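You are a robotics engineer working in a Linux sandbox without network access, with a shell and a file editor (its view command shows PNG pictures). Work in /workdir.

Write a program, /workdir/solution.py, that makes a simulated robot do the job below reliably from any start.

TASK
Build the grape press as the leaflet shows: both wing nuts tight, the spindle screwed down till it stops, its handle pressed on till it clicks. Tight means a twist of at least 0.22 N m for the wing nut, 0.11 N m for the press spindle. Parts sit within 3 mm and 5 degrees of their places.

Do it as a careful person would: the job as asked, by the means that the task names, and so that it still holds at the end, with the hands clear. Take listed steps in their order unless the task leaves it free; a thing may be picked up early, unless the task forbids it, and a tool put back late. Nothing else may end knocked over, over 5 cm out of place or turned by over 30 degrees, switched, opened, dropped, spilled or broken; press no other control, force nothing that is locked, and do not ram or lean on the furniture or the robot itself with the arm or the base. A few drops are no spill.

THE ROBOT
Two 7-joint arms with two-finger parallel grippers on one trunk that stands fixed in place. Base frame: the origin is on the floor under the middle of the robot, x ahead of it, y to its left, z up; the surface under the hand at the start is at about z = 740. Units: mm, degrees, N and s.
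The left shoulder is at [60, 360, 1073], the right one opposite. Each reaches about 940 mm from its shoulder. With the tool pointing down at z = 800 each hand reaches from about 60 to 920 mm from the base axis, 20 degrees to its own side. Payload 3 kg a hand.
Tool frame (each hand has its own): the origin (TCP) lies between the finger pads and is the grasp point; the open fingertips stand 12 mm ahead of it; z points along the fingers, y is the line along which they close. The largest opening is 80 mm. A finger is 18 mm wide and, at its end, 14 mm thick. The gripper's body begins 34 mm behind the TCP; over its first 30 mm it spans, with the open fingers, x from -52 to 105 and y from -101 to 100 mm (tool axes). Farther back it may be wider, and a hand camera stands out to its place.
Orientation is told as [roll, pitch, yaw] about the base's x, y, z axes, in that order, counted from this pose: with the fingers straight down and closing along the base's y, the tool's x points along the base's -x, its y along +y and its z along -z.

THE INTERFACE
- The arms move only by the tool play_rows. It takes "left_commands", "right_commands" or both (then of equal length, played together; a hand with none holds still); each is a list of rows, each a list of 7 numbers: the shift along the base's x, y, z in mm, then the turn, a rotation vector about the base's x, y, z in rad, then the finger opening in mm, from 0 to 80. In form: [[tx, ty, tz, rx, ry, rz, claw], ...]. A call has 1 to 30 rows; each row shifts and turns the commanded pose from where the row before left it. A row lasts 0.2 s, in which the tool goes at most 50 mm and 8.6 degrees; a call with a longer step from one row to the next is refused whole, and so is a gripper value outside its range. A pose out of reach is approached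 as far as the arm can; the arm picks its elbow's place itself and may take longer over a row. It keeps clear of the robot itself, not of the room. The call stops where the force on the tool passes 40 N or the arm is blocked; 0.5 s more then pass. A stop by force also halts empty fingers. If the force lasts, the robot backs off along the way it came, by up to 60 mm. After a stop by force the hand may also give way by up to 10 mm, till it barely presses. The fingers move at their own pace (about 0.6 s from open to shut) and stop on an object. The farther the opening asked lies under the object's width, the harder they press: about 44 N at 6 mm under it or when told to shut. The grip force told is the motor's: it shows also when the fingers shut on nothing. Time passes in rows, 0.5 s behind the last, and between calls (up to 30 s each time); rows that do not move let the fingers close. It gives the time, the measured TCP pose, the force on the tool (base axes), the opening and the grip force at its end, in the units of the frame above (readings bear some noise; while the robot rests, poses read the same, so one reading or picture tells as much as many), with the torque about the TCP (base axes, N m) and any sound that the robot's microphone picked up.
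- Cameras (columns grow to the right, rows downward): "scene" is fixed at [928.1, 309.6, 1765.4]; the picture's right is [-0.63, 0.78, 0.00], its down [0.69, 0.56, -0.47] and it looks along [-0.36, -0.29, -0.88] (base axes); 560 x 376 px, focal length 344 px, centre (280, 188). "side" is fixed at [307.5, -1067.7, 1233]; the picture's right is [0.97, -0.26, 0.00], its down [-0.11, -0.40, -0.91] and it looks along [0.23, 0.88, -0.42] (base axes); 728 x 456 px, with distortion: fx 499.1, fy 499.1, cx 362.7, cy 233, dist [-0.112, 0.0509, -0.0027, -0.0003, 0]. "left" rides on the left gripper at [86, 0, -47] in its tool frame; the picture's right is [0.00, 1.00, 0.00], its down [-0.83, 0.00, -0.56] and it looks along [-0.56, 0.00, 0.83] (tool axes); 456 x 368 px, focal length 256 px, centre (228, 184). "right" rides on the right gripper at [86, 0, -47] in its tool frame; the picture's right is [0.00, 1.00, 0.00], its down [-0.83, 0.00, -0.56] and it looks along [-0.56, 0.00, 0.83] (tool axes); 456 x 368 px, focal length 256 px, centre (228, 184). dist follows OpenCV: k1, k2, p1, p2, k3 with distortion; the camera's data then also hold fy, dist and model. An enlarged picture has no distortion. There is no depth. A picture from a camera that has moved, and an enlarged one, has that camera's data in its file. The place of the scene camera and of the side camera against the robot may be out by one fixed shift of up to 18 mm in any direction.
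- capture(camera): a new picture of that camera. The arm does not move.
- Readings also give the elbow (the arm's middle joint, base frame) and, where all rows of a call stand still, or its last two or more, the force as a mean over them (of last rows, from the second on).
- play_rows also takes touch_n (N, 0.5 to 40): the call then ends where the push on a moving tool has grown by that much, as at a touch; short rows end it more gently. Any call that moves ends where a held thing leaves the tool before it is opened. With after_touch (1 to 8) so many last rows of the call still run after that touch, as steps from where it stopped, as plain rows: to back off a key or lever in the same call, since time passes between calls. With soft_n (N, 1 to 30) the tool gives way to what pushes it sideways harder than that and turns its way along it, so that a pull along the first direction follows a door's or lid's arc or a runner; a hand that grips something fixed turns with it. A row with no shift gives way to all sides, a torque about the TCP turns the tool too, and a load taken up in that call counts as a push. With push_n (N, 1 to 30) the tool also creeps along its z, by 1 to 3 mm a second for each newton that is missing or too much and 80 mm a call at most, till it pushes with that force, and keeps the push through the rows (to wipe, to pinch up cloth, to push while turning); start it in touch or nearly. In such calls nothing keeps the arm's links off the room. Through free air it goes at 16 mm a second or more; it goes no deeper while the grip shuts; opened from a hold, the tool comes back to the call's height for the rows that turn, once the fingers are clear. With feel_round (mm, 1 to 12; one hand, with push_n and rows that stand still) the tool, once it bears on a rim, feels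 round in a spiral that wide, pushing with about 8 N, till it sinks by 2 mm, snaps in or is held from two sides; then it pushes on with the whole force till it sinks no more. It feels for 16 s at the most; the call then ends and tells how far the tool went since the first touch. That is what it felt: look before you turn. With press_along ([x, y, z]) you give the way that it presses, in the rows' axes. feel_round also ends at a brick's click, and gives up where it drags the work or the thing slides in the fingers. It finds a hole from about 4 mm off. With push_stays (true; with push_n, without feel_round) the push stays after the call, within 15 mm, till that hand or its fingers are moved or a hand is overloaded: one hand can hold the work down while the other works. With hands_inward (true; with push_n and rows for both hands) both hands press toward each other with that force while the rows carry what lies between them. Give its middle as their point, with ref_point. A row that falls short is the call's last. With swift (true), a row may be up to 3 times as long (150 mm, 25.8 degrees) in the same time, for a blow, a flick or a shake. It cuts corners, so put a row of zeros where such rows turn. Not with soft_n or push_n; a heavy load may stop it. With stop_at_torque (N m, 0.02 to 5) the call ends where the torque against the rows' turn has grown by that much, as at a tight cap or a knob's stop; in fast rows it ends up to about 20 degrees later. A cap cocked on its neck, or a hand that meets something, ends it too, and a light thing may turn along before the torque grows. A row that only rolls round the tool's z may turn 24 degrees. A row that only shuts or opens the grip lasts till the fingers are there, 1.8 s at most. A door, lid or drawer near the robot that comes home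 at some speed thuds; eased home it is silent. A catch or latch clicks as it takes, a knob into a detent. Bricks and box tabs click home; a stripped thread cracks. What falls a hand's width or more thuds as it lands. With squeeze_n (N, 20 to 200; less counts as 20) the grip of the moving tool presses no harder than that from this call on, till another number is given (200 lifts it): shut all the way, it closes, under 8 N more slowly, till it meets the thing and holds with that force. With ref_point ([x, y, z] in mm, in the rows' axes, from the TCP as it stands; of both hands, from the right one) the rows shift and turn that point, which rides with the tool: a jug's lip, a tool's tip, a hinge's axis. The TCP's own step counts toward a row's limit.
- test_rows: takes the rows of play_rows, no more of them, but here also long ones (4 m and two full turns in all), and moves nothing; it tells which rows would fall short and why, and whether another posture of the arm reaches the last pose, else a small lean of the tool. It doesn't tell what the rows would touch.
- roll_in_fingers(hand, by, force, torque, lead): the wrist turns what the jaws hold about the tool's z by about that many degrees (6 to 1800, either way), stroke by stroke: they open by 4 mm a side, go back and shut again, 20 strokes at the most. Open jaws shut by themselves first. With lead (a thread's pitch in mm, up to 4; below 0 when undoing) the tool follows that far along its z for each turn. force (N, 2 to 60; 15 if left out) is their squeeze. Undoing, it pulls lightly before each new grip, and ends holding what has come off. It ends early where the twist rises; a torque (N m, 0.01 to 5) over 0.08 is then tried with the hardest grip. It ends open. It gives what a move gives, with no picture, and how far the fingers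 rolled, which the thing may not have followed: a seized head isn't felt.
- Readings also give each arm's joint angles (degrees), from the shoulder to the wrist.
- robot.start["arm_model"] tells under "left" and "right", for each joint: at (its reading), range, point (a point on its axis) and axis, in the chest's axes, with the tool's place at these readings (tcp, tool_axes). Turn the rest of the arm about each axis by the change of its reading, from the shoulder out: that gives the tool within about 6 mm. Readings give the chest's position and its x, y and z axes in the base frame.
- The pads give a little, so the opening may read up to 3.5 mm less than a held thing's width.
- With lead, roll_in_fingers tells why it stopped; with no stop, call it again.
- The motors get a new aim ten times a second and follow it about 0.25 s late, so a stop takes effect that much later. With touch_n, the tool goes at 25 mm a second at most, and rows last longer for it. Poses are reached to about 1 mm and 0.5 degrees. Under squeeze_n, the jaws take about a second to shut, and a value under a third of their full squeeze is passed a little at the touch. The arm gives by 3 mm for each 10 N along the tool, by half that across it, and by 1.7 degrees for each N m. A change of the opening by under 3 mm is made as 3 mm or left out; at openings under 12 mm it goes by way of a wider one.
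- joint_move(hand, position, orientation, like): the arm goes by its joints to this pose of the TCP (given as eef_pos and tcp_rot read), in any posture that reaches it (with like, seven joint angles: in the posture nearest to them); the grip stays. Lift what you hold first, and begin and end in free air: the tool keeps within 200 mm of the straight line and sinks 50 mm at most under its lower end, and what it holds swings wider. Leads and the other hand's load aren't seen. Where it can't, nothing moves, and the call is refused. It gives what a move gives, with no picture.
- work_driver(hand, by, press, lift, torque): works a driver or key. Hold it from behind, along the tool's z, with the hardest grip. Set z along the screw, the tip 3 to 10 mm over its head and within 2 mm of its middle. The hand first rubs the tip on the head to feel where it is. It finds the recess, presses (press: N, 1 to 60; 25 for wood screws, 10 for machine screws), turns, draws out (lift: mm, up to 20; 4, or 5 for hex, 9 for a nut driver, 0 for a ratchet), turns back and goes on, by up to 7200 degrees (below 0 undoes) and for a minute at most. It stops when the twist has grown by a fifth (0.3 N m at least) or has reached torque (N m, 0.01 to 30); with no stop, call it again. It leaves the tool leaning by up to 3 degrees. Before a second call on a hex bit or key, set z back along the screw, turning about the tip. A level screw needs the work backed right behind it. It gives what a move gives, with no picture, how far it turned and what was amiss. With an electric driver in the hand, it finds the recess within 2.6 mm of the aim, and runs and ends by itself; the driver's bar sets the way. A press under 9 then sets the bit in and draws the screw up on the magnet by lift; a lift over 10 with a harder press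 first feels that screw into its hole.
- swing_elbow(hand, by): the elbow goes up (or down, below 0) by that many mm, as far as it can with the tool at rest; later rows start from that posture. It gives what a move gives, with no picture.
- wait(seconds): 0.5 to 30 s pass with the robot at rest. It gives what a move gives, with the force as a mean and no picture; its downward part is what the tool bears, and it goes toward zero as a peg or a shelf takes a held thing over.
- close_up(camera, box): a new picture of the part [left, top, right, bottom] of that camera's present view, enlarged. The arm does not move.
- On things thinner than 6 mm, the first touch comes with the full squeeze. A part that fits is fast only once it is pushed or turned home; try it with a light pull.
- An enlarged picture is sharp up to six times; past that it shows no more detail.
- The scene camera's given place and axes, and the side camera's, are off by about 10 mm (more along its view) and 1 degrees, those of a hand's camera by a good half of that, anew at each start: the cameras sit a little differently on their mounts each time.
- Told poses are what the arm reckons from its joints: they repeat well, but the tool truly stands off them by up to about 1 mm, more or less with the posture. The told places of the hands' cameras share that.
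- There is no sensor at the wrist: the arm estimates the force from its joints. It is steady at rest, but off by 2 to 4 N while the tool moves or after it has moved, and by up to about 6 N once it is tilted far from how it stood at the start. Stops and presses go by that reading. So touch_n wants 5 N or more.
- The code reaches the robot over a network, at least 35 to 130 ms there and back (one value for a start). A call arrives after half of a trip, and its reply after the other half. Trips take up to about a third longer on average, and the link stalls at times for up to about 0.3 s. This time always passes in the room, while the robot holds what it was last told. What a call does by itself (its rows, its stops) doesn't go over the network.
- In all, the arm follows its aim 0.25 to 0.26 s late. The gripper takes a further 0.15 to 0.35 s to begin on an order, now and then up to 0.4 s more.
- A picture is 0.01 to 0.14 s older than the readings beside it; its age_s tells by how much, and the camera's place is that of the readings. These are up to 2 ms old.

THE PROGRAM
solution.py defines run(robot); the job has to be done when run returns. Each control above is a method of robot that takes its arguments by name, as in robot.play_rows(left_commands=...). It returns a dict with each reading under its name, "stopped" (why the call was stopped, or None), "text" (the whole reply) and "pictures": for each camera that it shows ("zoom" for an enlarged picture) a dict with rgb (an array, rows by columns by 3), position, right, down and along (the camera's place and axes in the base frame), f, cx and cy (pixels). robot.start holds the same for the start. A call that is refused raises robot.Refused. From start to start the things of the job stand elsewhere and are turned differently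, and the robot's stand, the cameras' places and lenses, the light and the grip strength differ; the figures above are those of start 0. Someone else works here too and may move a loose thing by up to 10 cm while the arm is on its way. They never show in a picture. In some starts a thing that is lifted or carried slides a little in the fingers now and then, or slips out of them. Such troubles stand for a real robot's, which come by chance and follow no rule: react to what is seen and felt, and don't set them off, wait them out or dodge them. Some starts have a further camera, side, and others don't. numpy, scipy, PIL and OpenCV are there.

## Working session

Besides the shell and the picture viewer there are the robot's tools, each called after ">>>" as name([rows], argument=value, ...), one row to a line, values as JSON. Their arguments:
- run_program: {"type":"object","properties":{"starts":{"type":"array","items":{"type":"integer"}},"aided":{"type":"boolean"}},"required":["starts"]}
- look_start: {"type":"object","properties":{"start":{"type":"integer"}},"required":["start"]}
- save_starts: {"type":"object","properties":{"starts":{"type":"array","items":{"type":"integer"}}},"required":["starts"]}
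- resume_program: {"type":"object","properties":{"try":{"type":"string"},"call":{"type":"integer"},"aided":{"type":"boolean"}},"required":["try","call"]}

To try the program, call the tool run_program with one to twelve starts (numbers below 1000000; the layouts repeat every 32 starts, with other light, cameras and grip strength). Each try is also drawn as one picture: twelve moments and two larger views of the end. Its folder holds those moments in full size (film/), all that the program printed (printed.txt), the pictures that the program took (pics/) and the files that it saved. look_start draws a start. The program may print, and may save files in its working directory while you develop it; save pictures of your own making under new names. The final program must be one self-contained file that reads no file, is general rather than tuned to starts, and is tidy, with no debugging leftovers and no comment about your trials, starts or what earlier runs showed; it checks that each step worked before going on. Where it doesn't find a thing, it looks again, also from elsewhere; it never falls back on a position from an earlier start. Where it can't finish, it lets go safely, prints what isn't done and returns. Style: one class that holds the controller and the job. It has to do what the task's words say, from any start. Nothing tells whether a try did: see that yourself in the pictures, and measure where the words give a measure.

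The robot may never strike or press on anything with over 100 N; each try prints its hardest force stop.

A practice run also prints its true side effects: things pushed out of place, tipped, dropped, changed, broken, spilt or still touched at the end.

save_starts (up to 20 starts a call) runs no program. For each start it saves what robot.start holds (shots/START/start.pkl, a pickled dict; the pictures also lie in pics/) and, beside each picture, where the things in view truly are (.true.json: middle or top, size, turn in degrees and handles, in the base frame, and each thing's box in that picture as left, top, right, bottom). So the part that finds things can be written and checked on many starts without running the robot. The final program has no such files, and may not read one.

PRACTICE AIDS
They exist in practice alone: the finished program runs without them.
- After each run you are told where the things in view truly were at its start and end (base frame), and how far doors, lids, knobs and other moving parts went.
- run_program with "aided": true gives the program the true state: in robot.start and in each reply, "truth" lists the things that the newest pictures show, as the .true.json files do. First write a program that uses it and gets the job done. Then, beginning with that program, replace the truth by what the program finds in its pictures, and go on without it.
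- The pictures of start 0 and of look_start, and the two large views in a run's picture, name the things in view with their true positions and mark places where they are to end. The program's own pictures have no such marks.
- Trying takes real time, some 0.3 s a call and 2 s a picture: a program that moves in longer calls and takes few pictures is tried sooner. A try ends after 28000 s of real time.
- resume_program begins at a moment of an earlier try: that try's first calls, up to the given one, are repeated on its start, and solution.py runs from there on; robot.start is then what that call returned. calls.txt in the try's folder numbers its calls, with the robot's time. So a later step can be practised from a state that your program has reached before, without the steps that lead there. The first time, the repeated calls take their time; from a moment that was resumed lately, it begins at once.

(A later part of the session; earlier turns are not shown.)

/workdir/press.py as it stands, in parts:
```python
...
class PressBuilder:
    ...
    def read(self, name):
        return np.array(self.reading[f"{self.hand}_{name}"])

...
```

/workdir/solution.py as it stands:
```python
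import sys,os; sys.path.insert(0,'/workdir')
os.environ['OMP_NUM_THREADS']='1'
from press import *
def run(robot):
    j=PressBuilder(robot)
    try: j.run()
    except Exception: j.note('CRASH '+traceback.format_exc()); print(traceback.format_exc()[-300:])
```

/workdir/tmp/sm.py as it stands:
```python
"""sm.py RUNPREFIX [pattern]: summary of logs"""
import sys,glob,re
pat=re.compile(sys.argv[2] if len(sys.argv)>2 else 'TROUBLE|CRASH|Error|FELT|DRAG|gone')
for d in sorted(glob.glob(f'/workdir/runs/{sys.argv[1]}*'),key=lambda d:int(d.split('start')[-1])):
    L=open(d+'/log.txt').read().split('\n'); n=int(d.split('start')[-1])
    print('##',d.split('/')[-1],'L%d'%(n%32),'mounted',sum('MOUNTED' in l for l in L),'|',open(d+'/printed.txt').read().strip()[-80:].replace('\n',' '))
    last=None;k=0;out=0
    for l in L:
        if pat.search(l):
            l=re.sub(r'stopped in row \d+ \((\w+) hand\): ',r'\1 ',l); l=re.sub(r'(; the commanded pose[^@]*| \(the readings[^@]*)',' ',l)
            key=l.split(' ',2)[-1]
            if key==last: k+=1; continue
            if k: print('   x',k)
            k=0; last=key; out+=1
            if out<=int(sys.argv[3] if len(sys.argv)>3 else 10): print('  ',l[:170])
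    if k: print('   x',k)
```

>>> run_program(starts=[86,131,100,106,95,134,101,98,113,120,90,108])

```text
start 86: the program ran to its end; ended at 1952 s after 1227 calls; force stops 0; side effects: none; picture: runs/036_start86/film.png
truly, at the start (base frame, mm): oak stave middle [462.0, 329.0, 787.0], turned 143.0 degrees; oak stave middle [655.0, 373.0, 787.0], turned 80.0 degrees; oak stave middle [729.0, 392.0, 787.0], turned -25.0 degrees; oak stave middle [485.0, -14.0, 787.0], turned 5.0 degrees; oak stave middle [611.0, 540.0, 787.0], turned 39.0 degrees; oak stave middle [479.0, 525.0, 787.0], turned -161.0 degrees; oak stave middle [430.0, 447.0, 747.0], turned 76.0 degrees; oak stave middle [491.0, 214.0, 787.0], turned -131.0 degrees; wooden ram middle [749.0, 96.0, 781.0], turned 68.0 degrees; iron hoop middle [701.0, -124.0, 748.0], turned 3.0 degrees; spacer sleeve middle [524.0, 80.0, 758.0], turned 140.0 degrees; spacer sleeve middle [530.0, -3.0, 758.0], turned 179.0 degrees; oak crossbeam middle [481.0, -222.0, 752.0], turned -110.0 degrees; wing nut middle [452.0, 123.0, 750.0], turned 0.0 degrees; wing nut middle [856.0, -9.0, 750.0], turned 102.0 degrees; press spindle middle [697.0, -166.0, 760.0], turned 88.0 degrees
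truly, at the end (base frame, mm): oak stave middle [618.0, 54.0, 829.0], turned -22.0 degrees; oak stave middle [591.0, 80.0, 829.0], turned -68.0 degrees; oak stave middle [591.0, 119.0, 829.0], turned 68.0 degrees; oak stave middle [656.0, 146.0, 830.0], turned -23.0 degrees; oak stave middle [683.0, 81.0, 829.0], turned -113.0 degrees; oak stave middle [618.0, 146.0, 829.0], turned 22.0 degrees; oak stave middle [656.0, 53.0, 829.0], turned 23.0 degrees; oak stave middle [683.0, 119.0, 829.0], turned 112.0 degrees; wooden ram middle [638.0, 100.0, 845.0], turned -83.0 degrees; iron hoop middle [638.0, 100.0, 869.0], turned -90.0 degrees; spacer sleeve middle [637.0, 2.0, 873.0], turned 139.0 degrees; spacer sleeve middle [636.0, 198.0, 873.0], turned 179.0 degrees; oak crossbeam middle [637.0, 100.0, 903.0], turned -90.0 degrees; wing nut middle [637.0, 2.0, 919.0], turned -7.0 degrees; wing nut middle [637.0, 198.0, 919.0], turned 109.0 degrees; press spindle middle [637.0, 100.0, 930.0], turned -60.0 degrees
The press is built.

start 131: the program ran to its end; ended at 1763 s after 1108 calls; force stops 0; side effects: none; picture: runs/036_start131/film.png
truly, at the start (base frame, mm): oak stave middle [551.0, 126.0, 787.0], turned 25.0 degrees; oak stave middle [613.0, 432.0, 799.0], turned -164.0 degrees; oak stave middle [712.0, 234.0, 787.0], turned -24.0 degrees; oak stave middle [726.0, 417.0, 787.0], turned 30.0 degrees; oak stave middle [491.0, 132.0, 787.0], turned -141.0 degrees; oak stave middle [610.0, 265.0, 799.0], turned 142.0 degrees; oak stave middle [806.0, 240.0, 787.0], turned 117.0 degrees; oak stave middle [623.0, 494.0, 787.0], turned 28.0 degrees; wooden ram middle [490.0, 332.0, 781.0], turned 3.0 degrees; iron hoop middle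 [728.0, -179.0, 748.0], turned -12.0 degrees; spacer sleeve middle [486.0, -172.0, 758.0], turned -114.0 degrees; spacer sleeve middle [817.0, 77.0, 758.0], turned -3.0 degrees; oak crossbeam middle [539.0, -158.0, 752.0], turned -93.0 degrees; wing nut middle [582.0, -385.0, 750.0], turned -96.0 degrees; wing nut middle [621.0, -325.0, 750.0], turned -41.0 degrees; press spindle middle [759.0, -351.0, 761.0], turned -84.0 degrees
truly, at the end (base frame, mm): oak stave middle [706.0, 3.0, 830.0], turned -157.0 degrees; oak stave middle [733.0, 30.0, 829.0], turned -113.0 degrees; oak stave middle [734.0, 69.0, 829.0], turned -68.0 degrees; oak stave middle [641.0, 69.0, 829.0], turned 67.0 degrees; oak stave middle [668.0, 4.0, 829.0], turned -23.0 degrees; oak stave middle [640.0, 31.0, 829.0], turned 112.0 degrees; oak stave middle [668.0, 96.0, 830.0], turned 22.0 degrees; oak stave middle [706.0, 96.0, 829.0], turned -22.0 degrees; wooden ram middle [688.0, 50.0, 845.0], turned 64.0 degrees; iron hoop middle [687.0, 51.0, 869.0], turned -90.0 degrees; spacer sleeve middle [687.0, 147.0, 873.0], turned 96.0 degrees; spacer sleeve middle [687.0, -48.0, 873.0], turned -3.0 degrees; oak crossbeam middle [687.0, 50.0, 903.0], turned -90.0 degrees; wing nut middle [687.0, 148.0, 919.0], turned 156.0 degrees; wing nut middle [687.0, -48.0, 919.0], turned -13.0 degrees; press spindle middle [687.0, 50.0, 930.0], turned -164.0 degrees
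The press is built.

start 100: the program ran to its end; ended at 1568 s after 1051 calls; force stops 0; side effects: none; picture: runs/036_start100/film.png
truly, at the start (base frame, mm): oak stave middle [458.0, 270.0, 787.0], turned 6.0 degrees; oak stave middle [532.0, 504.0, 787.0], turned -102.0 degrees; oak stave middle [472.0, 468.0, 787.0], turned -143.0 degrees; oak stave middle [652.0, 266.0, 787.0], turned 155.0 degrees; oak stave middle [798.0, 279.0, 787.0], turned -119.0 degrees; oak stave middle [513.0, 156.0, 787.0], turned 103.0 degrees; oak stave middle [448.0, 218.0, 787.0], turned -48.0 degrees; oak stave middle [430.0, 48.0, 787.0], turned -172.0 degrees; wooden ram middle [763.0, 144.0, 781.0], turned 121.0 degrees; iron hoop middle [762.0, -159.0, 748.0], turned -101.0 degrees; spacer sleeve middle [446.0, -84.0, 758.0], turned -68.0 degrees; spacer sleeve middle [796.0, -28.0, 758.0], turned 101.0 degrees; oak crossbeam middle [522.0, -266.0, 752.0], turned -114.0 degrees; wing nut middle [636.0, -132.0, 750.0], turned 52.0 degrees; wing nut middle [476.0, 82.0, 750.0], turned -116.0 degrees; press spindle middle [740.0, 34.0, 751.0], turned 9.0 degrees
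truly, at the end (base frame, mm): oak stave middle [618.0, 54.0, 829.0], turned -22.0 degrees; oak stave middle [656.0, 146.0, 829.0], turned 158.0 degrees; oak stave middle [683.0, 80.0, 829.0], turned 68.0 degrees; oak stave middle [657.0, 54.0, 829.0], turned 23.0 degrees; oak stave middle [591.0, 119.0, 829.0], turned 68.0 degrees; oak stave middle [618.0, 146.0, 829.0], turned -157.0 degrees; oak stave middle [683.0, 119.0, 829.0], turned -67.0 degrees; oak stave middle [591.0, 81.0, 829.0], turned 113.0 degrees; wooden ram middle [638.0, 100.0, 845.0], turned 151.0 degrees; iron hoop middle [637.0, 100.0, 869.0], turned -90.0 degrees; spacer sleeve middle [637.0, 198.0, 873.0], turned -68.0 degrees; spacer sleeve middle [636.0, 2.0, 873.0], turned 29.0 degrees; oak crossbeam middle [638.0, 99.0, 903.0], turned -90.0 degrees; wing nut middle [637.0, 2.0, 919.0], turned 87.0 degrees; wing nut middle [637.0, 198.0, 919.0], turned 161.0 degrees; press spindle middle [638.0, 99.0, 930.0], turned 101.0 degrees
The press is built.

start 106: the program ran to its end; ended at 1859 s after 1170 calls; force stops 0; side effects: none; picture: runs/036_start106/film.png
truly, at the start (base frame, mm): oak stave middle [552.0, 308.0, 787.0], turned 48.0 degrees; oak stave middle [720.0, 210.0, 787.0], turned -34.0 degrees; oak stave middle [462.0, 257.0, 799.0], turned 46.0 degrees; oak stave middle [340.0, 187.0, 747.0], turned -83.0 degrees; oak stave middle [468.0, 441.0, 787.0], turned 154.0 degrees; oak stave middle [513.0, 158.0, 787.0], turned -21.0 degrees; oak stave middle [621.0, 51.0, 787.0], turned -157.0 degrees; oak stave middle [683.0, -53.0, 787.0], turned 67.0 degrees; wooden ram middle [612.0, 193.0, 781.0], turned 126.0 degrees; iron hoop middle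 [549.0, -222.0, 748.0], turned -5.0 degrees; spacer sleeve middle [369.0, 5.0, 758.0], turned 159.0 degrees; spacer sleeve middle [701.0, -413.0, 758.0], turned 39.0 degrees; oak crossbeam middle [431.0, 28.0, 752.0], turned 91.0 degrees; wing nut middle [358.0, 111.0, 750.0], turned -81.0 degrees; wing nut middle [349.0, -60.0, 750.0], turned -94.0 degrees; press spindle middle [343.0, -251.0, 751.0], turned 114.0 degrees
truly, at the end (base frame, mm): oak stave middle [556.0, 46.0, 830.0], turned -22.0 degrees; oak stave middle [583.0, -19.0, 829.0], turned -113.0 degrees; oak stave middle [583.0, 19.0, 829.0], turned 113.0 degrees; oak stave middle [556.0, -46.0, 829.0], turned -157.0 degrees; oak stave middle [518.0, 46.0, 829.0], turned 22.0 degrees; oak stave middle [491.0, 19.0, 829.0], turned -113.0 degrees; oak stave middle [518.0, -46.0, 830.0], turned -22.0 degrees; oak stave middle [491.0, -19.0, 829.0], turned 112.0 degrees; wooden ram middle [537.0, 0.0, 845.0], turned 141.0 degrees; iron hoop middle [537.0, -1.0, 869.0], turned 90.0 degrees; spacer sleeve middle [538.0, 98.0, 873.0], turned 159.0 degrees; spacer sleeve middle [537.0, -99.0, 873.0], turned 39.0 degrees; oak crossbeam middle [537.0, 0.0, 903.0], turned -90.0 degrees; wing nut middle [537.0, -98.0, 919.0], turned -19.0 degrees; wing nut middle [537.0, 98.0, 919.0], turned 163.0 degrees; press spindle middle [537.0, 0.0, 930.0], turned 30.0 degrees
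The press is built.

start 95: the program ran to its end; ended at 1481 s after 976 calls; force stops 0; side effects: none; picture: runs/036_start95/film.png
truly, at the start (base frame, mm): oak stave middle [543.0, 50.0, 787.0], turned 74.0 degrees; oak stave middle [316.0, 153.0, 787.0], turned -129.0 degrees; oak stave middle [457.0, 298.0, 787.0], turned -2.0 degrees; oak stave middle [609.0, 235.0, 787.0], turned -142.0 degrees; oak stave middle [467.0, 40.0, 787.0], turned 150.0 degrees; oak stave middle [311.0, -34.0, 787.0], turned 90.0 degrees; oak stave middle [596.0, 302.0, 787.0], turned -12.0 degrees; oak stave middle [431.0, -73.0, 787.0], turned 131.0 degrees; wooden ram middle [652.0, 137.0, 781.0], turned -30.0 degrees; iron hoop middle [685.0, -106.0, 748.0], turned -60.0 degrees; spacer sleeve middle [532.0, -236.0, 758.0], turned 147.0 degrees; spacer sleeve middle [405.0, -231.0, 758.0], turned -177.0 degrees; oak crossbeam middle [340.0, -249.0, 752.0], turned -89.0 degrees; wing nut middle [406.0, -188.0, 750.0], turned 15.0 degrees; wing nut middle [641.0, -253.0, 750.0], turned -161.0 degrees; press spindle middle [689.0, -336.0, 751.0], turned -102.0 degrees
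truly, at the end (base frame, mm): oak stave middle [518.0, -146.0, 829.0], turned 158.0 degrees; oak stave middle [583.0, -81.0, 829.0], turned 113.0 degrees; oak stave middle [491.0, -81.0, 829.0], turned -113.0 degrees; oak stave middle [556.0, -54.0, 829.0], turned 158.0 degrees; oak stave middle [490.0, -119.0, 829.0], turned 113.0 degrees; oak stave middle [556.0, -146.0, 829.0], turned 23.0 degrees; oak stave middle [583.0, -119.0, 829.0], turned -113.0 degrees; oak stave middle [518.0, -54.0, 829.0], turned -158.0 degrees; wooden ram middle [537.0, -101.0, 845.0], turned -104.0 degrees; iron hoop middle [537.0, -100.0, 869.0], turned -90.0 degrees; spacer sleeve middle [537.0, -3.0, 873.0], turned -153.0 degrees; spacer sleeve middle [538.0, -198.0, 873.0], turned -173.0 degrees; oak crossbeam middle [538.0, -101.0, 903.0], turned -90.0 degrees; wing nut middle [537.0, -198.0, 919.0], turned -167.0 degrees; wing nut middle [537.0, -2.0, 919.0], turned 168.0 degrees; press spindle middle [538.0, -101.0, 930.0], turned -45.0 degrees
The press is built.

start 134: the program ran to its end; ended at 1541 s after 973 calls; force stops 0; side effects: none; picture: runs/036_start134/film.png
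truly, at the start (base frame, mm): oak stave middle [220.0, 180.0, 787.0], turned 4.0 degrees; oak stave middle [426.0, 153.0, 787.0], turned -129.0 degrees; oak stave middle [473.0, 201.0, 787.0], turned 139.0 degrees; oak stave middle [538.0, 151.0, 787.0], turned -43.0 degrees; oak stave middle [450.0, 331.0, 787.0], turned -14.0 degrees; oak stave middle [484.0, 404.0, 787.0], turned 149.0 degrees; oak stave middle [282.0, 334.0, 787.0], turned 77.0 degrees; oak stave middle [243.0, -77.0, 787.0], turned 114.0 degrees; wooden ram middle [332.0, -32.0, 781.0], turned 64.0 degrees; iron hoop middle [644.0, -110.0, 748.0], turned -14.0 degrees; spacer sleeve middle [402.0, -392.0, 758.0], turned 138.0 degrees; spacer sleeve middle [605.0, -324.0, 758.0], turned -61.0 degrees; oak crossbeam middle [262.0, -270.0, 752.0], turned -90.0 degrees; wing nut middle [212.0, -225.0, 750.0], turned -103.0 degrees; wing nut middle [416.0, -208.0, 750.0], turned 77.0 degrees; press spindle middle [561.0, -195.0, 758.0], turned 24.0 degrees
truly, at the end (base frame, mm): oak stave middle [418.0, 46.0, 829.0], turned -158.0 degrees; oak stave middle [391.0, 20.0, 830.0], turned -113.0 degrees; oak stave middle [456.0, -46.0, 829.0], turned 22.0 degrees; oak stave middle [456.0, 46.0, 829.0], turned -23.0 degrees; oak stave middle [483.0, 19.0, 829.0], turned 112.0 degrees; oak stave middle [391.0, -19.0, 829.0], turned 112.0 degrees; oak stave middle [418.0, -46.0, 829.0], turned 157.0 degrees; oak stave middle [483.0, -20.0, 829.0], turned 67.0 degrees; wooden ram middle [437.0, 0.0, 845.0], turned -176.0 degrees; iron hoop middle [437.0, 0.0, 869.0], turned 90.0 degrees; spacer sleeve middle [437.0, -98.0, 873.0], turned 65.0 degrees; spacer sleeve middle [437.0, 98.0, 873.0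], turned -70.0 degrees; oak crossbeam middle [437.0, -1.0, 903.0], turned 90.0 degrees; wing nut middle [437.0, -98.0, 919.0], turned 17.0 degrees; wing nut middle [437.0, 98.0, 919.0], turned -5.0 degrees; press spindle middle [437.0, -1.0, 930.0], turned 15.0 degrees
The press is built.

start 101: the program ran to its end; ended at 1453 s after 996 calls; force stops 0; side effects: none; picture: runs/036_start101/film.png
truly, at the start (base frame, mm): oak stave middle [851.0, 193.0, 787.0], turned 19.0 degrees; oak stave middle [488.0, 277.0, 787.0], turned -154.0 degrees; oak stave middle [507.0, 132.0, 787.0], turned 25.0 degrees; oak stave middle [598.0, 2.0, 787.0], turned -111.0 degrees; oak stave middle [501.0, 167.0, 787.0], turned 2.0 degrees; oak stave middle [647.0, 380.0, 787.0], turned -97.0 degrees; oak stave middle [540.0, 351.0, 787.0], turned -87.0 degrees; oak stave middle [712.0, 231.0, 787.0], turned 51.0 degrees; wooden ram middle [798.0, 281.0, 781.0], turned -105.0 degrees; iron hoop middle [689.0, -271.0, 748.0], turned 30.0 degrees; spacer sleeve middle [511.0, -156.0, 758.0], turned -172.0 degrees; spacer sleeve middle [936.0, -366.0, 758.0], turned -170.0 degrees; oak crossbeam middle [512.0, -320.0, 752.0], turned -90.0 degrees; wing nut middle [881.0, -121.0, 750.0], turned -57.0 degrees; wing nut middle [538.0, -67.0, 750.0], turned 31.0 degrees; press spindle middle [605.0, -322.0, 751.0], turned -63.0 degrees
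truly, at the end (base frame, mm): oak stave middle [706.0, -4.0, 829.0], turned 158.0 degrees; oak stave middle [641.0, -31.0, 829.0], turned 67.0 degrees; oak stave middle [706.0, -96.0, 829.0], turned -158.0 degrees; oak stave middle [733.0, -31.0, 829.0], turned -67.0 degrees; oak stave middle [733.0, -69.0, 830.0], turned 68.0 degrees; oak stave middle [668.0, -4.0, 829.0], turned 23.0 degrees; oak stave middle [668.0, -96.0, 829.0], turned 158.0 degrees; oak stave middle [641.0, -70.0, 829.0], turned -68.0 degrees; wooden ram middle [687.0, -50.0, 845.0], turned -75.0 degrees; iron hoop middle [687.0, -50.0, 869.0], turned 90.0 degrees; spacer sleeve middle [687.0, -147.0, 873.0], turned -100.0 degrees; spacer sleeve middle [687.0, 48.0, 873.0], turned -170.0 degrees; oak crossbeam middle [688.0, -50.0, 903.0], turned 90.0 degrees; wing nut middle [687.0, -148.0, 919.0], turned 158.0 degrees; wing nut middle [687.0, 48.0, 919.0], turned -165.0 degrees; press spindle middle [688.0, -50.0, 930.0], turned -75.0 degrees
The press is built.

start 98: the program ran to its end; ended at 1451 s after 976 calls; force stops 0; side effects: none; picture: runs/036_start98/film.png
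truly, at the start (base frame, mm): oak stave middle [478.0, 420.0, 787.0], turned 74.0 degrees; oak stave middle [489.0, 293.0, 755.0], turned 80.0 degrees; oak stave middle [443.0, 167.0, 787.0], turned -79.0 degrees; oak stave middle [776.0, 419.0, 787.0], turned 85.0 degrees; oak stave middle [488.0, 507.0, 787.0], turned -32.0 degrees; oak stave middle [799.0, 270.0, 787.0], turned -7.0 degrees; oak stave middle [776.0, 64.0, 787.0], turned 26.0 degrees; oak stave middle [442.0, 33.0, 787.0], turned 135.0 degrees; wooden ram middle [717.0, 287.0, 781.0], turned 93.0 degrees; iron hoop middle [706.0, -120.0, 748.0], turned -7.0 degrees; spacer sleeve middle [574.0, -41.0, 758.0], turned -163.0 degrees; spacer sleeve middle [834.0, -93.0, 758.0], turned 27.0 degrees; oak crossbeam middle [536.0, -238.0, 752.0], turned -82.0 degrees; wing nut middle [803.0, -250.0, 750.0], turned -81.0 degrees; wing nut middle [508.0, 211.0, 750.0], turned 126.0 degrees; press spindle middle [773.0, -30.0, 751.0], turned -103.0 degrees
truly, at the end (base frame, mm): oak stave middle [618.0, 146.0, 829.0], turned -157.0 degrees; oak stave middle [618.0, 54.0, 829.0], turned 157.0 degrees; oak stave middle [591.0, 80.0, 829.0], turned 112.0 degrees; oak stave middle [591.0, 119.0, 829.0], turned -112.0 degrees; oak stave middle [656.0, 53.0, 829.0], turned 22.0 degrees; oak stave middle [656.0, 146.0, 829.0], turned -22.0 degrees; oak stave middle [683.0, 81.0, 830.0], turned -112.0 degrees; oak stave middle [683.0, 119.0, 829.0], turned -68.0 degrees; wooden ram middle [637.0, 100.0, 845.0], turned -134.0 degrees; iron hoop middle [636.0, 99.0, 869.0], turned -90.0 degrees; spacer sleeve middle [637.0, 1.0, 873.0], turned 129.0 degrees; spacer sleeve middle [638.0, 198.0, 873.0],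 turned 28.0 degrees; oak crossbeam middle [638.0, 100.0, 903.0], turned -90.0 degrees; wing nut middle [637.0, 2.0, 919.0], turned 163.0 degrees; wing nut middle [637.0, 198.0, 919.0], turned 11.0 degrees; press spindle middle [638.0, 100.0, 930.0], turned -105.0 degrees
The press is built.

start 113: the program ran to its end; ended at 1728 s after 1115 calls; force stops 0; side effects: none; picture: runs/036_start113/film.png
truly, at the start (base frame, mm): oak stave middle [298.0, 175.0, 787.0], turned -173.0 degrees; oak stave middle [224.0, 232.0, 787.0], turned -91.0 degrees; oak stave middle [309.0, 44.0, 787.0], turned 13.0 degrees; oak stave middle [290.0, 124.0, 787.0], turned 99.0 degrees; oak stave middle [503.0, 326.0, 787.0], turned -81.0 degrees; oak stave middle [278.0, 308.0, 787.0], turned 61.0 degrees; oak stave middle [503.0, 401.0, 787.0], turned 102.0 degrees; oak stave middle [262.0, 435.0, 747.0], turned -88.0 degrees; wooden ram middle [562.0, 106.0, 781.0], turned 104.0 degrees; iron hoop middle [602.0, -56.0, 748.0], turned 73.0 degrees; spacer sleeve middle [470.0, -65.0, 758.0], turned 139.0 degrees; spacer sleeve middle [423.0, -129.0, 758.0], turned 44.0 degrees; oak crossbeam middle [258.0, -139.0, 752.0], turned -85.0 degrees; wing nut middle [427.0, -192.0, 750.0], turned 172.0 degrees; wing nut middle [360.0, -48.0, 750.0], turned 88.0 degrees; press spindle middle [404.0, -425.0, 751.0], turned -79.0 degrees
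truly, at the end (base frame, mm): oak stave middle [456.0, 54.0, 829.0], turned -157.0 degrees; oak stave middle [456.0, 146.0, 830.0], turned 158.0 degrees; oak stave middle [391.0, 119.0, 829.0], turned 68.0 degrees; oak stave middle [483.0, 119.0, 829.0], turned 113.0 degrees; oak stave middle [391.0, 81.0, 829.0], turned 113.0 degrees; oak stave middle [418.0, 146.0, 829.0], turned -157.0 degrees; oak stave middle [483.0, 80.0, 829.0], turned -112.0 degrees; oak stave middle [418.0, 53.0, 829.0], turned 158.0 degrees; wooden ram middle [437.0, 99.0, 845.0], turned 148.0 degrees; iron hoop middle [437.0, 99.0, 869.0], turned 90.0 degrees; spacer sleeve middle [437.0, 197.0, 873.0], turned 142.0 degrees; spacer sleeve middle [437.0, 1.0, 873.0], turned 44.0 degrees; oak crossbeam middle [437.0, 100.0, 903.0], turned -90.0 degrees; wing nut middle [437.0, 2.0, 919.0], turned 77.0 degrees; wing nut middle [437.0, 198.0, 919.0], turned -174.0 degrees; press spindle middle [437.0, 100.0, 930.0], turned 0.0 degrees
The press is built.

start 120: the program ran to its end; ended at 1611 s after 1103 calls; force stops 0; side effects: none; picture: runs/036_start120/film.png
truly, at the start (base frame, mm): oak stave middle [390.0, 35.0, 787.0], turned 42.0 degrees; oak stave middle [420.0, 379.0, 787.0], turned -91.0 degrees; oak stave middle [562.0, 397.0, 787.0], turned -170.0 degrees; oak stave middle [349.0, 376.0, 787.0], turned 101.0 degrees; oak stave middle [704.0, 102.0, 787.0], turned 107.0 degrees; oak stave middle [353.0, 80.0, 787.0], turned -40.0 degrees; oak stave middle [397.0, 109.0, 787.0], turned -35.0 degrees; oak stave middle [646.0, -45.0, 787.0], turned 93.0 degrees; wooden ram middle [607.0, 263.0, 781.0], turned -55.0 degrees; iron hoop middle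 [828.0, -50.0, 748.0], turned -76.0 degrees; spacer sleeve middle [612.0, -267.0, 758.0], turned 52.0 degrees; spacer sleeve middle [458.0, 59.0, 758.0], turned 64.0 degrees; oak crossbeam middle [395.0, -317.0, 752.0], turned -109.0 degrees; wing nut middle [580.0, 136.0, 750.0], turned -176.0 degrees; wing nut middle [500.0, -161.0, 750.0], turned -39.0 degrees; press spindle middle [805.0, -175.0, 751.0], turned 9.0 degrees
truly, at the end (base frame, mm): oak stave middle [491.0, 19.0, 829.0], turned -112.0 degrees; oak stave middle [518.0, 46.0, 829.0], turned -158.0 degrees; oak stave middle [583.0, -20.0, 829.0], turned -112.0 degrees; oak stave middle [556.0, -46.0, 829.0], turned -158.0 degrees; oak stave middle [556.0, 46.0, 829.0], turned 158.0 degrees; oak stave middle [583.0, 19.0, 829.0], turned 113.0 degrees; oak stave middle [491.0, -19.0, 830.0], turned -68.0 degrees; oak stave middle [518.0, -46.0, 829.0], turned 157.0 degrees; wooden ram middle [537.0, 0.0, 845.0], turned 155.0 degrees; iron hoop middle [537.0, 0.0, 869.0], turned -90.0 degrees; spacer sleeve middle [537.0, -99.0, 873.0], turned 53.0 degrees; spacer sleeve middle [537.0, 99.0, 873.0], turned 32.0 degrees; oak crossbeam middle [537.0, -1.0, 903.0], turned -90.0 degrees; wing nut middle [537.0, 98.0, 919.0], turned -85.0 degrees; wing nut middle [537.0, -98.0, 919.0], turned 167.0 degrees; press spindle middle [537.0, -1.0, 930.0], turned -62.0 degrees
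The press is built.

start 90: the program ran to its end; ended at 1748 s after 1152 calls; force stops 0; side effects: none; picture: runs/036_start90/film.png
truly, at the start (base frame, mm): oak stave middle [393.0, 212.0, 787.0], turned 80.0 degrees; oak stave middle [663.0, 213.0, 787.0], turned -104.0 degrees; oak stave middle [579.0, 350.0, 787.0], turned -100.0 degrees; oak stave middle [713.0, 250.0, 787.0], turned -107.0 degrees; oak stave middle [478.0, 58.0, 747.0], turned 3.0 degrees; oak stave middle [744.0, 42.0, 787.0], turned 86.0 degrees; oak stave middle [508.0, 275.0, 799.0], turned 85.0 degrees; oak stave middle [619.0, 114.0, 787.0], turned 155.0 degrees; wooden ram middle [686.0, 376.0, 781.0], turned 94.0 degrees; iron hoop middle [726.0, -221.0, 748.0], turned 31.0 degrees; spacer sleeve middle [364.0, -316.0, 758.0], turned -9.0 degrees; spacer sleeve middle [470.0, -168.0, 758.0], turned 63.0 degrees; oak crossbeam middle [424.0, -347.0, 752.0], turned -97.0 degrees; wing nut middle [546.0, -486.0, 750.0], turned -18.0 degrees; wing nut middle [555.0, -349.0, 750.0], turned -75.0 degrees; press spindle middle [824.0, -199.0, 754.0], turned -50.0 degrees
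truly, at the end (base frame, mm): oak stave middle [633.0, -31.0, 829.0], turned 113.0 degrees; oak stave middle [568.0, -4.0, 829.0], turned -158.0 degrees; oak stave middle [541.0, -69.0, 829.0], turned -68.0 degrees; oak stave middle [540.0, -31.0, 829.0], turned 67.0 degrees; oak stave middle [568.0, -96.0, 829.0], turned 157.0 degrees; oak stave middle [633.0, -69.0, 829.0], turned 67.0 degrees; oak stave middle [606.0, -4.0, 829.0], turned 157.0 degrees; oak stave middle [606.0, -96.0, 830.0], turned -157.0 degrees; wooden ram middle [586.0, -50.0, 845.0], turned 124.0 degrees; iron hoop middle [587.0, -49.0, 869.0], turned 90.0 degrees; spacer sleeve middle [587.0, 48.0, 873.0], turned -158.0 degrees; spacer sleeve middle [587.0, -148.0, 873.0], turned -91.0 degrees; oak crossbeam middle [587.0, -50.0, 903.0], turned -90.0 degrees; wing nut middle [587.0, -148.0, 919.0], turned -22.0 degrees; wing nut middle [587.0, 48.0, 919.0], turned -104.0 degrees; press spindle middle [587.0, -50.0, 930.0], turned -90.0 degrees
The press is built.

start 108: the program ran to its end; ended at 1471 s after 999 calls; force stops 0; side effects: none; picture: runs/036_start108/film.png
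truly, at the start (base frame, mm): oak stave middle [487.0, 290.0, 787.0], turned 162.0 degrees; oak stave middle [430.0, 104.0, 787.0], turned 140.0 degrees; oak stave middle [406.0, 162.0, 787.0], turned 107.0 degrees; oak stave middle [483.0, -210.0, 787.0], turned -7.0 degrees; oak stave middle [763.0, 89.0, 787.0], turned -138.0 degrees; oak stave middle [532.0, -4.0, 787.0], turned 3.0 degrees; oak stave middle [464.0, 248.0, 787.0], turned 169.0 degrees; oak stave middle [695.0, 42.0, 747.0], turned 93.0 degrees; wooden ram middle [470.0, -105.0, 781.0], turned 104.0 degrees; iron hoop middle [747.0, -326.0, 748.0], turned 15.0 degrees; spacer sleeve middle [733.0, -616.0, 758.0], turned 57.0 degrees; spacer sleeve middle [694.0, -497.0, 758.0], turned 78.0 degrees; oak crossbeam middle [382.0, -381.0, 752.0], turned -91.0 degrees; wing nut middle [525.0, -343.0, 750.0], turned 94.0 degrees; wing nut middle [452.0, -507.0, 750.0], turned -177.0 degrees; press spindle middle [732.0, -398.0, 758.0], turned -92.0 degrees
truly, at the end (base frame, mm): oak stave middle [541.0, -170.0, 830.0], turned 112.0 degrees; oak stave middle [541.0, -131.0, 829.0], turned 68.0 degrees; oak stave middle [633.0, -131.0, 830.0], turned 112.0 degrees; oak stave middle [606.0, -104.0, 829.0], turned 158.0 degrees; oak stave middle [606.0, -197.0, 829.0], turned 23.0 degrees; oak stave middle [633.0, -169.0, 830.0], turned -113.0 degrees; oak stave middle [568.0, -104.0, 829.0], turned -158.0 degrees; oak stave middle [567.0, -196.0, 829.0], turned 157.0 degrees; wooden ram middle [586.0, -150.0, 845.0], turned -46.0 degrees; iron hoop middle [586.0, -150.0, 869.0], turned 90.0 degrees; spacer sleeve middle [587.0, -248.0, 873.0], turned 158.0 degrees; spacer sleeve middle [587.0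, -52.0, 873.0], turned -66.0 degrees; oak crossbeam middle [587.0, -151.0, 903.0], turned -90.0 degrees; wing nut middle [587.0, -52.0, 919.0], turned 73.0 degrees; wing nut middle [587.0, -248.0, 919.0], turned 155.0 degrees; press spindle middle [587.0, -151.0, 930.0], turned 75.0 degrees
The press is built.
```

```bash
cd /workdir; cp tmp/solution_033.py solution.py; rm -rf tmp/src_bak_036; cp -r src tmp/src_bak_036; python tmp/sm.py 036 'TROUBLE|CRASH|Error|FELT|DRAG|gone' 6 | cut -c1-190; grep -l leant runs/036*/text.txt; grep -h tighten runs/036*/log.txt | awk '{print $(NF-2)}' | sort | head -4; grep -c "heard: snap" runs/036*/text.txt | tr '\n' ' '
```

```text
## 036_start86 L22 mounted 17 | The press is built.
   224 266 plan nut (855.4 -9.7 737.8 y101.6 t0.4) right lean 35 slide [-13. -22.   0.] DRAG
   233 282 plan nut (855.8 -9.1 738.0 y-78.2 t0.2) right lean 35 slide [-13. -22.   0.] DRAG
   348 471 FELT stave left -0.5 d[-0.6 -0.2 -0.5|-0.1 -0.3 0.4] F [4.3 6.  7.9]
## 036_start90 L26 mounted 17 | The press is built.
   1013 1526 FELT spindle left 0.6 d[-2.2 2.2 -0.5|0.7 1.1 -0.1] F [3.9 1.  3.2]
   1064 1621 TROUBLE the spindle is not tight @screw_home>step
## 036_start95 L31 mounted 17 | The press is built.
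   248 310 FELT stave left -0.4 d[-1.0 -0.8 -0.2|-1.0 -1.4 0.1] F [-2.1  3.5  7.5]
   562 778 FELT beam left 0.2 d[0.3 -0.4 -0.4|-1.1 0.0 0.1] F [-1.4  1.2  2.3]
## 036_start98 L2 mounted 17 | The press is built.
   596 807 FELT beam left 18.3 d[-2.8 1.1 18.4|0.0 0.4 -0.2] F [-1.1 -1.5 -1.9]
## 036_start100 L4 mounted 17 | The press is built.
   194 183 plan spindle (738.9 75.5 746.6 y-87.6 t83.3) left lean 0 slide [23.  9.  0.] DRAG
   203 225 plan spindle (738.7 74.8 746.6 y-87.5 t83.3) left lean 0 slide [23.  9.  0.] DRAG
   259 297 plan spindle (741.3 77.0 746.6 y-85.3 t83.4) left lean 0 slide [23.  9.  0.] DRAG
   271 317 plan spindle (741.1 77.3 746.6 y-85.3 t83.4) left lean 0 slide [23.  9.  0.] DRAG
   310 362 plan spindle (744.1 82.2 746.6 y-87.1 t83.4) left lean 0 slide [23.  9.  0.] DRAG
   322 383 plan spindle (743.9 82.2 746.6 y-87.0 t83.4) left lean 0 slide [23.  9.  0.] DRAG
## 036_start101 L5 mounted 17 | The press is built.
   218 251 TROUBLE the fingers missed the nut @move_part>move_part
   250 276 gone nut (881.5 -122.0 740.0 y122.9 t0.0) 0.21
   604 824 TROUBLE the beam is not where it was @move_part>confirm
## 036_start106 L10 mounted 17 | The press is built.
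   193 194 plan beam (431.3 28.9 738.1 y-89.0 t0.4) left lean 0 slide [ 4. 25.  0.] DRAG
   204 242 plan beam (431.1 28.5 738.6 y-89.0 t0.2) left lean 0 slide [-23.   9.   0.] DRAG
   1071 1676 FELT spindle left 0.8 d[-1.1 -2.9 0.7|-0.8 0.5 -0.1] F [-1.4 -1.9  1.7]
## 036_start108 L12 mounted 17 | The press is built.
## 036_start113 L17 mounted 17 | The press is built.
## 036_start120 L24 mounted 17 | The press is built.
   338 434 TROUBLE left the held thing left the tool @move_part>lift_off
   629 860 TROUBLE the sleeve is not where it was @move_part>confirm
   674 903 TROUBLE right the held thing left the tool @move_part>travel
## 036_start131 L3 mounted 17 | The press is built.
## 036_start134 L6 mounted 17 | The press is built.
-0.00/-0.02
-0.00/-0.27
-0.06/-0.13
-0.06/0.01
runs/036_start100/text.txt:1 runs/036_start101/text.txt:1 runs/036_start106/text.txt:1 runs/036_start108/text.txt:1 runs/036_start113/text.txt:1 runs/036_start120/text.txt:1 runs/036_start131/text.txt:1 runs/036_start134/text.txt:1 runs/036_start86/text.txt:1 runs/036_start90/text.txt:1 runs/036_start95/text.txt:1 runs/036_start98/text.txt:1 
```

View /workdir/runs/036_start86/film.png

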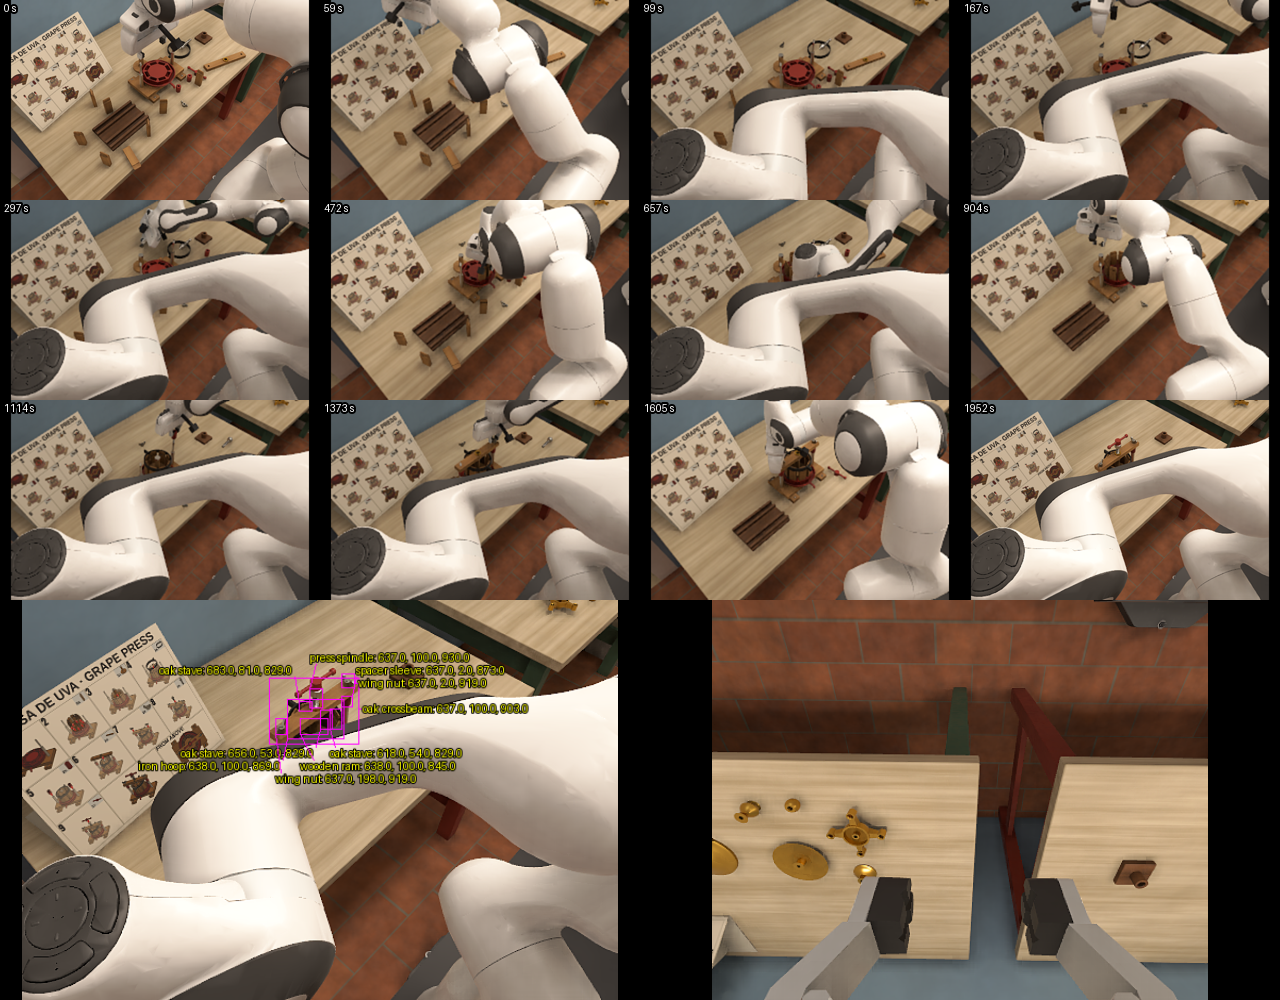

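```bash
cd /workdir; python - <<'E'
import glob,re
for d in sorted(glob.glob('runs/036*')):
    L=open(d+'/log.txt').read().split('\n'); out=[]; last=None
    for l in L:
        if ' tighten ' in l: last=l.split()[-3]
        if ' sprang ' in l: out.append(last)
    print(d[5:],out,'false stops',sum(' tighten ' in l for l in L)-len(out))
E
awk '$1>=1005 && $1<=1110' runs/036_start90/log.txt | cut -c1-250; echo; awk '$1>=190 && $1<=420' runs/036_start100/log.txt | grep -v "^.*found stave" | cut -c1-170
```

```text
036_start100 ['0.82/0.64', '0.71/0.74', '0.88/0.31'] false stops 3
036_start101 ['0.76/0.90', '0.82/0.67', '0.65/0.49'] false stops 0
036_start106 ['0.88/0.81', '0.71/0.83', '0.41/0.28'] false stops 1
036_start108 ['0.76/0.79', '0.76/0.66', '0.65/0.36'] false stops 1
036_start113 ['0.82/0.56', '0.88/0.63', '0.53/0.50'] false stops 4
036_start120 ['0.59/0.88', '0.65/0.67', '0.41/0.73'] false stops 2
036_start131 ['0.76/0.53', '0.76/0.64', '0.41/0.37'] false stops 6
036_start134 ['0.76/0.88', '0.59/0.52', '1.12/0.83'] false stops 2
036_start86 ['0.82/1.01', '0.71/0.75', '0.82/0.68'] false stops 1
036_start90 ['0.76/0.67', '0.88/0.73', '-0.06/0.12', '0.18/0.42'] false stops 2
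036_start95 ['0.59/0.99', '0.71/0.62', '0.53/0.47'] false stops 4
036_start98 ['0.71/0.72', '0.76/0.85', '0.94/0.96'] false stops 1
1006 1515 hold spindle 0.38 len 228 d[0.8 -0.1 0.3|-0.1 0.2 0.0] gap 25.7
1007 1515 seat beam 0.74 len 389 d[0.7 0.5 -0.5|0.0 0.0 -0.0]
1009 1517 put spindle d[0.9 0.8 11.7|-0.1 -0.4 -0.2] F [ 2.5 -0.8 -0.1]
1010 1519 put spindle d[1.1 0.7 11.7|-0.1 -0.5 -0.3] F [ 3.1 -0.6  1.6]
1013 1526 hold spindle 0.38 len 190 d[-0.4 -0.3 -1.1|0.1 -0.1 -0.1] gap 25.7
1013 1526 FELT spindle left 0.6 d[-2.2 2.2 -0.5|0.7 1.1 -0.1] F [3.9 1.  3.2]
1014 1528 put spindle d[0.1 0.0 0.6|0.0 0.0 0.0] F [2.6 0.5 9.6]
1019 1533 seated spindle 0.44 len 200 d[1.3 0.3 0.0|0.0 -0.1 -0.0]
1019 1533 MOUNTED spindle
1025 1542 height spindle 0.68 d[0.5 -0.2 -2.6|0.0 0.0 0.0] over 13.7 first 0.68
1054 1608 tighten 0.18/0.01 0.18/-0.02 0.18/0.05 0.59/0.34 gap 25.7
1056 1612 turned 1602 tight False
1060 1618 tighten 0.12/0.24 0.12/0.11 0.12/0.14 -0.06/0.12 gap 26.0
1061 1619 sprang d[-0.0 -0.0 -1.1|0.3 0.1 -0.1] Tz 0.12 -> 0.04
1064 1621 height spindle 0.61 d[0.9 -0.0 -1.6|0.0 0.0 0.0] over -1.6 first 0.61
1064 1621 TROUBLE the spindle is not tight @screw_home>step
1072 1635 height spindle 0.58 d[-0.1 0.4 -0.2|0.0 0.0 0.0] over -1.8 first 0.58
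1080 1646 tighten 0.29/0.13 0.47/0.22 0.29/0.12 0.59/0.39 gap 26.3
1090 1662 tighten -0.06/0.05 0.00/0.17 0.41/0.59 0.18/0.42 gap 26.5
1090 1662 turned 255 tight True
1091 1663 sprang d[-0.3 0.0 -1.2|0.1 0.1 -0.7] Tz 0.42 -> 0.07
1094 1665 height spindle 0.57 d[0.0 0.1 -2.0|0.0 0.0 0.0] over -2.0 first 0.57
1094 1665 plan handle (463.6 -62.3 740.0 y119.5 t0.0) right lean 22 slide [-7.  4.  0.] w14 /22 to (750.5 -321.8 740.0 y-60.0 t0.0) cost 24
1100 1674 confirm handle 0.82 d[0.4 0.1 0.0|0.0 0.0 -0.1] far 0.82 d[0.4 0.1 0.0|0.0 0.0 -0.1]
1108 1686 hold handle 0.89 len 330 d[-0.5 -0.2 0.5|0.0 -0.3 -0.3] gap 13.0

194 183 calibrated right (637.9 98.9 740.4 y-0.1 t0.0) 0.71
194 183 found beam (522.1 -267.0 740.0 y66.2 t0.0) 0.73 
194 183 found ram (763.8 143.5 740.0 y0.0 t0.0) 0.59 
194 183 found handle (511.5 -35.5 740.0 y95.8 t0.0) 0.74 
194 183 found sleeve (796.3 -28.7 740.0 y-0.0 t0.0) 0.53 
194 183 found sleeve (446.7 -85.2 740.0 y-0.0 t0.0) 0.50 
194 183 found hoop (762.4 -160.2 740.0 y79.2 t0.0) 0.80 
194 183 found stand (667.5 -286.3 741.1 y180.0 t0.1) 0.60 free
194 183 found rack (567.3 377.9 740.0 y-90.0 t0.0) 0.53 
194 183 found spindle (738.9 75.5 746.6 y-87.6 t83.3) 0.48 
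194 183 found nut (636.3 -133.3 740.0 y51.6 t0.0) 0.73 
194 183 found nut (476.9 81.6 740.0 y63.8 t0.0) 0.64 
194 183 plan spindle (738.9 75.5 746.6 y-87.6 t83.3) left lean 0 slide [23.  9.  0.] DRAG
203 225 inspect spindle 0.45 (738.9 75.5 746.6 y-87.6 t83.3) -> (738.7 74.8 746.6 y-87.5 t83.3) 3 
203 225 plan spindle (738.7 74.8 746.6 y-87.5 t83.3) left lean 0 slide [23.  9.  0.] DRAG
216 255 confirm spindle 0.46 d[-0.5 0.4 0.0|0.0 -0.0 0.1] far 0.48 d[-0.7 2.2 0.0|-0.0 -0.0 0.1]
259 297 found spindle (741.3 77.0 746.6 y-85.3 t83.4) 0.52 
259 297 plan spindle (741.3 77.0 746.6 y-85.3 t83.4) left lean 0 slide [23.  9.  0.] DRAG
271 317 inspect spindle 0.53 (741.3 77.0 746.6 y-85.3 t83.4) -> (741.1 77.3 746.6 y-85.3 t83.4) 3 
271 317 plan spindle (741.1 77.3 746.6 y-85.3 t83.4) left lean 0 slide [23.  9.  0.] DRAG
274 327 confirm spindle 0.58 d[-0.0 0.2 0.0|-0.0 0.0 -0.0] far 0.58 d[-0.0 0.2 0.0|0.0 -0.0 -0.0]
310 362 found spindle (744.1 82.2 746.6 y-87.1 t83.4) 0.51 
310 362 plan spindle (744.1 82.2 746.6 y-87.1 t83.4) left lean 0 slide [23.  9.  0.] DRAG
322 383 inspect spindle 0.56 (744.1 82.2 746.6 y-87.1 t83.4) -> (743.9 82.2 746.6 y-87.0 t83.4) 3 
322 383 plan spindle (743.9 82.2 746.6 y-87.0 t83.4) left lean 0 slide [23.  9.  0.] DRAG
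329 400 confirm spindle 0.48 d[-0.1 0.4 0.0|-0.0 0.0 0.3] far 0.47 d[-0.1 0.6 0.0|0.0 0.0 0.3]
366 434 found spindle (753.0 83.1 746.6 y-79.5 t83.4) 0.53 
366 434 plan stave (798.4 278.4 740.0 y-119.1 t0.0) left lean 0 slide [0. 0. 0.] w14 /0 to (591.4 118.2 782.0 y67.5 t0.0) cost 0
369 444 confirm stave 0.56 d[-0.6 0.2 -0.0|-0.0 -0.0 -0.3] far 0.56 d[-0.7 0.2 0.0|-0.0 -0.0 -0.3]
376 454 hold stave 0.84 len 196 d[0.1 -0.1 -0.1|-0.3 -0.2 -0.0] gap 13.9
384 467 hold stave 0.80 len 197 d[0.5 -0.2 0.3|0.2 0.1 -0.0] gap 13.9
385 467 seat base 0.80 len 1554 d[-0.1 0.6 0.4|0.0 0.0 0.1]
387 471 put stave d[0.4 -0.4 -0.5|-0.2 -0.0 0.2] F [-0.3  0.   2.3]
392 474 seated stave 0.75 len 225 d[-0.1 -0.1 0.1|-0.1 -0.0 0.2]
392 474 MOUNTED stave
392 474 plan stave (430.6 47.1 740.0 y8.4 t0.0) left lean 0 slide [0. 0. 0.] w14 /0 to (591.4 80.0 782.0 y-67.5 t0.0) cost 5
395 481 confirm stave 0.72 d[-0.3 0.3 -0.0|0.0 0.0 0.1] far 0.72 d[-0.3 0.3 0.0|0.0 0.0 0.2]
402 491 hold stave 0.82 len 197 d[0.1 -0.4 -0.1|-0.2 -0.3 -0.0] gap 13.9
407 500 hold stave 0.79 len 153 d[-0.1 -0.3 -0.1|0.0 -0.3 -0.0] gap 13.9
408 500 seat base 0.73 len 1429 d[-0.6 0.1 0.6|0.0 0.0 -0.0]
410 503 put stave d[0.1 -0.2 -0.4|0.3 0.1 0.1] F [-1.1  1.3  2.7]
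415 507 seated stave 0.74 len 185 d[-0.2 -0.1 0.1|-0.0 0.0 0.1]
415 507 MOUNTED stave
415 507 plan stave (532.4 503.4 740.0 y77.8 t0.0) left lean 23 slide [0. 0. 0.] w14 /23 to (656.7 145.3 782.0 y-22.5 t0.0) cost 5
```

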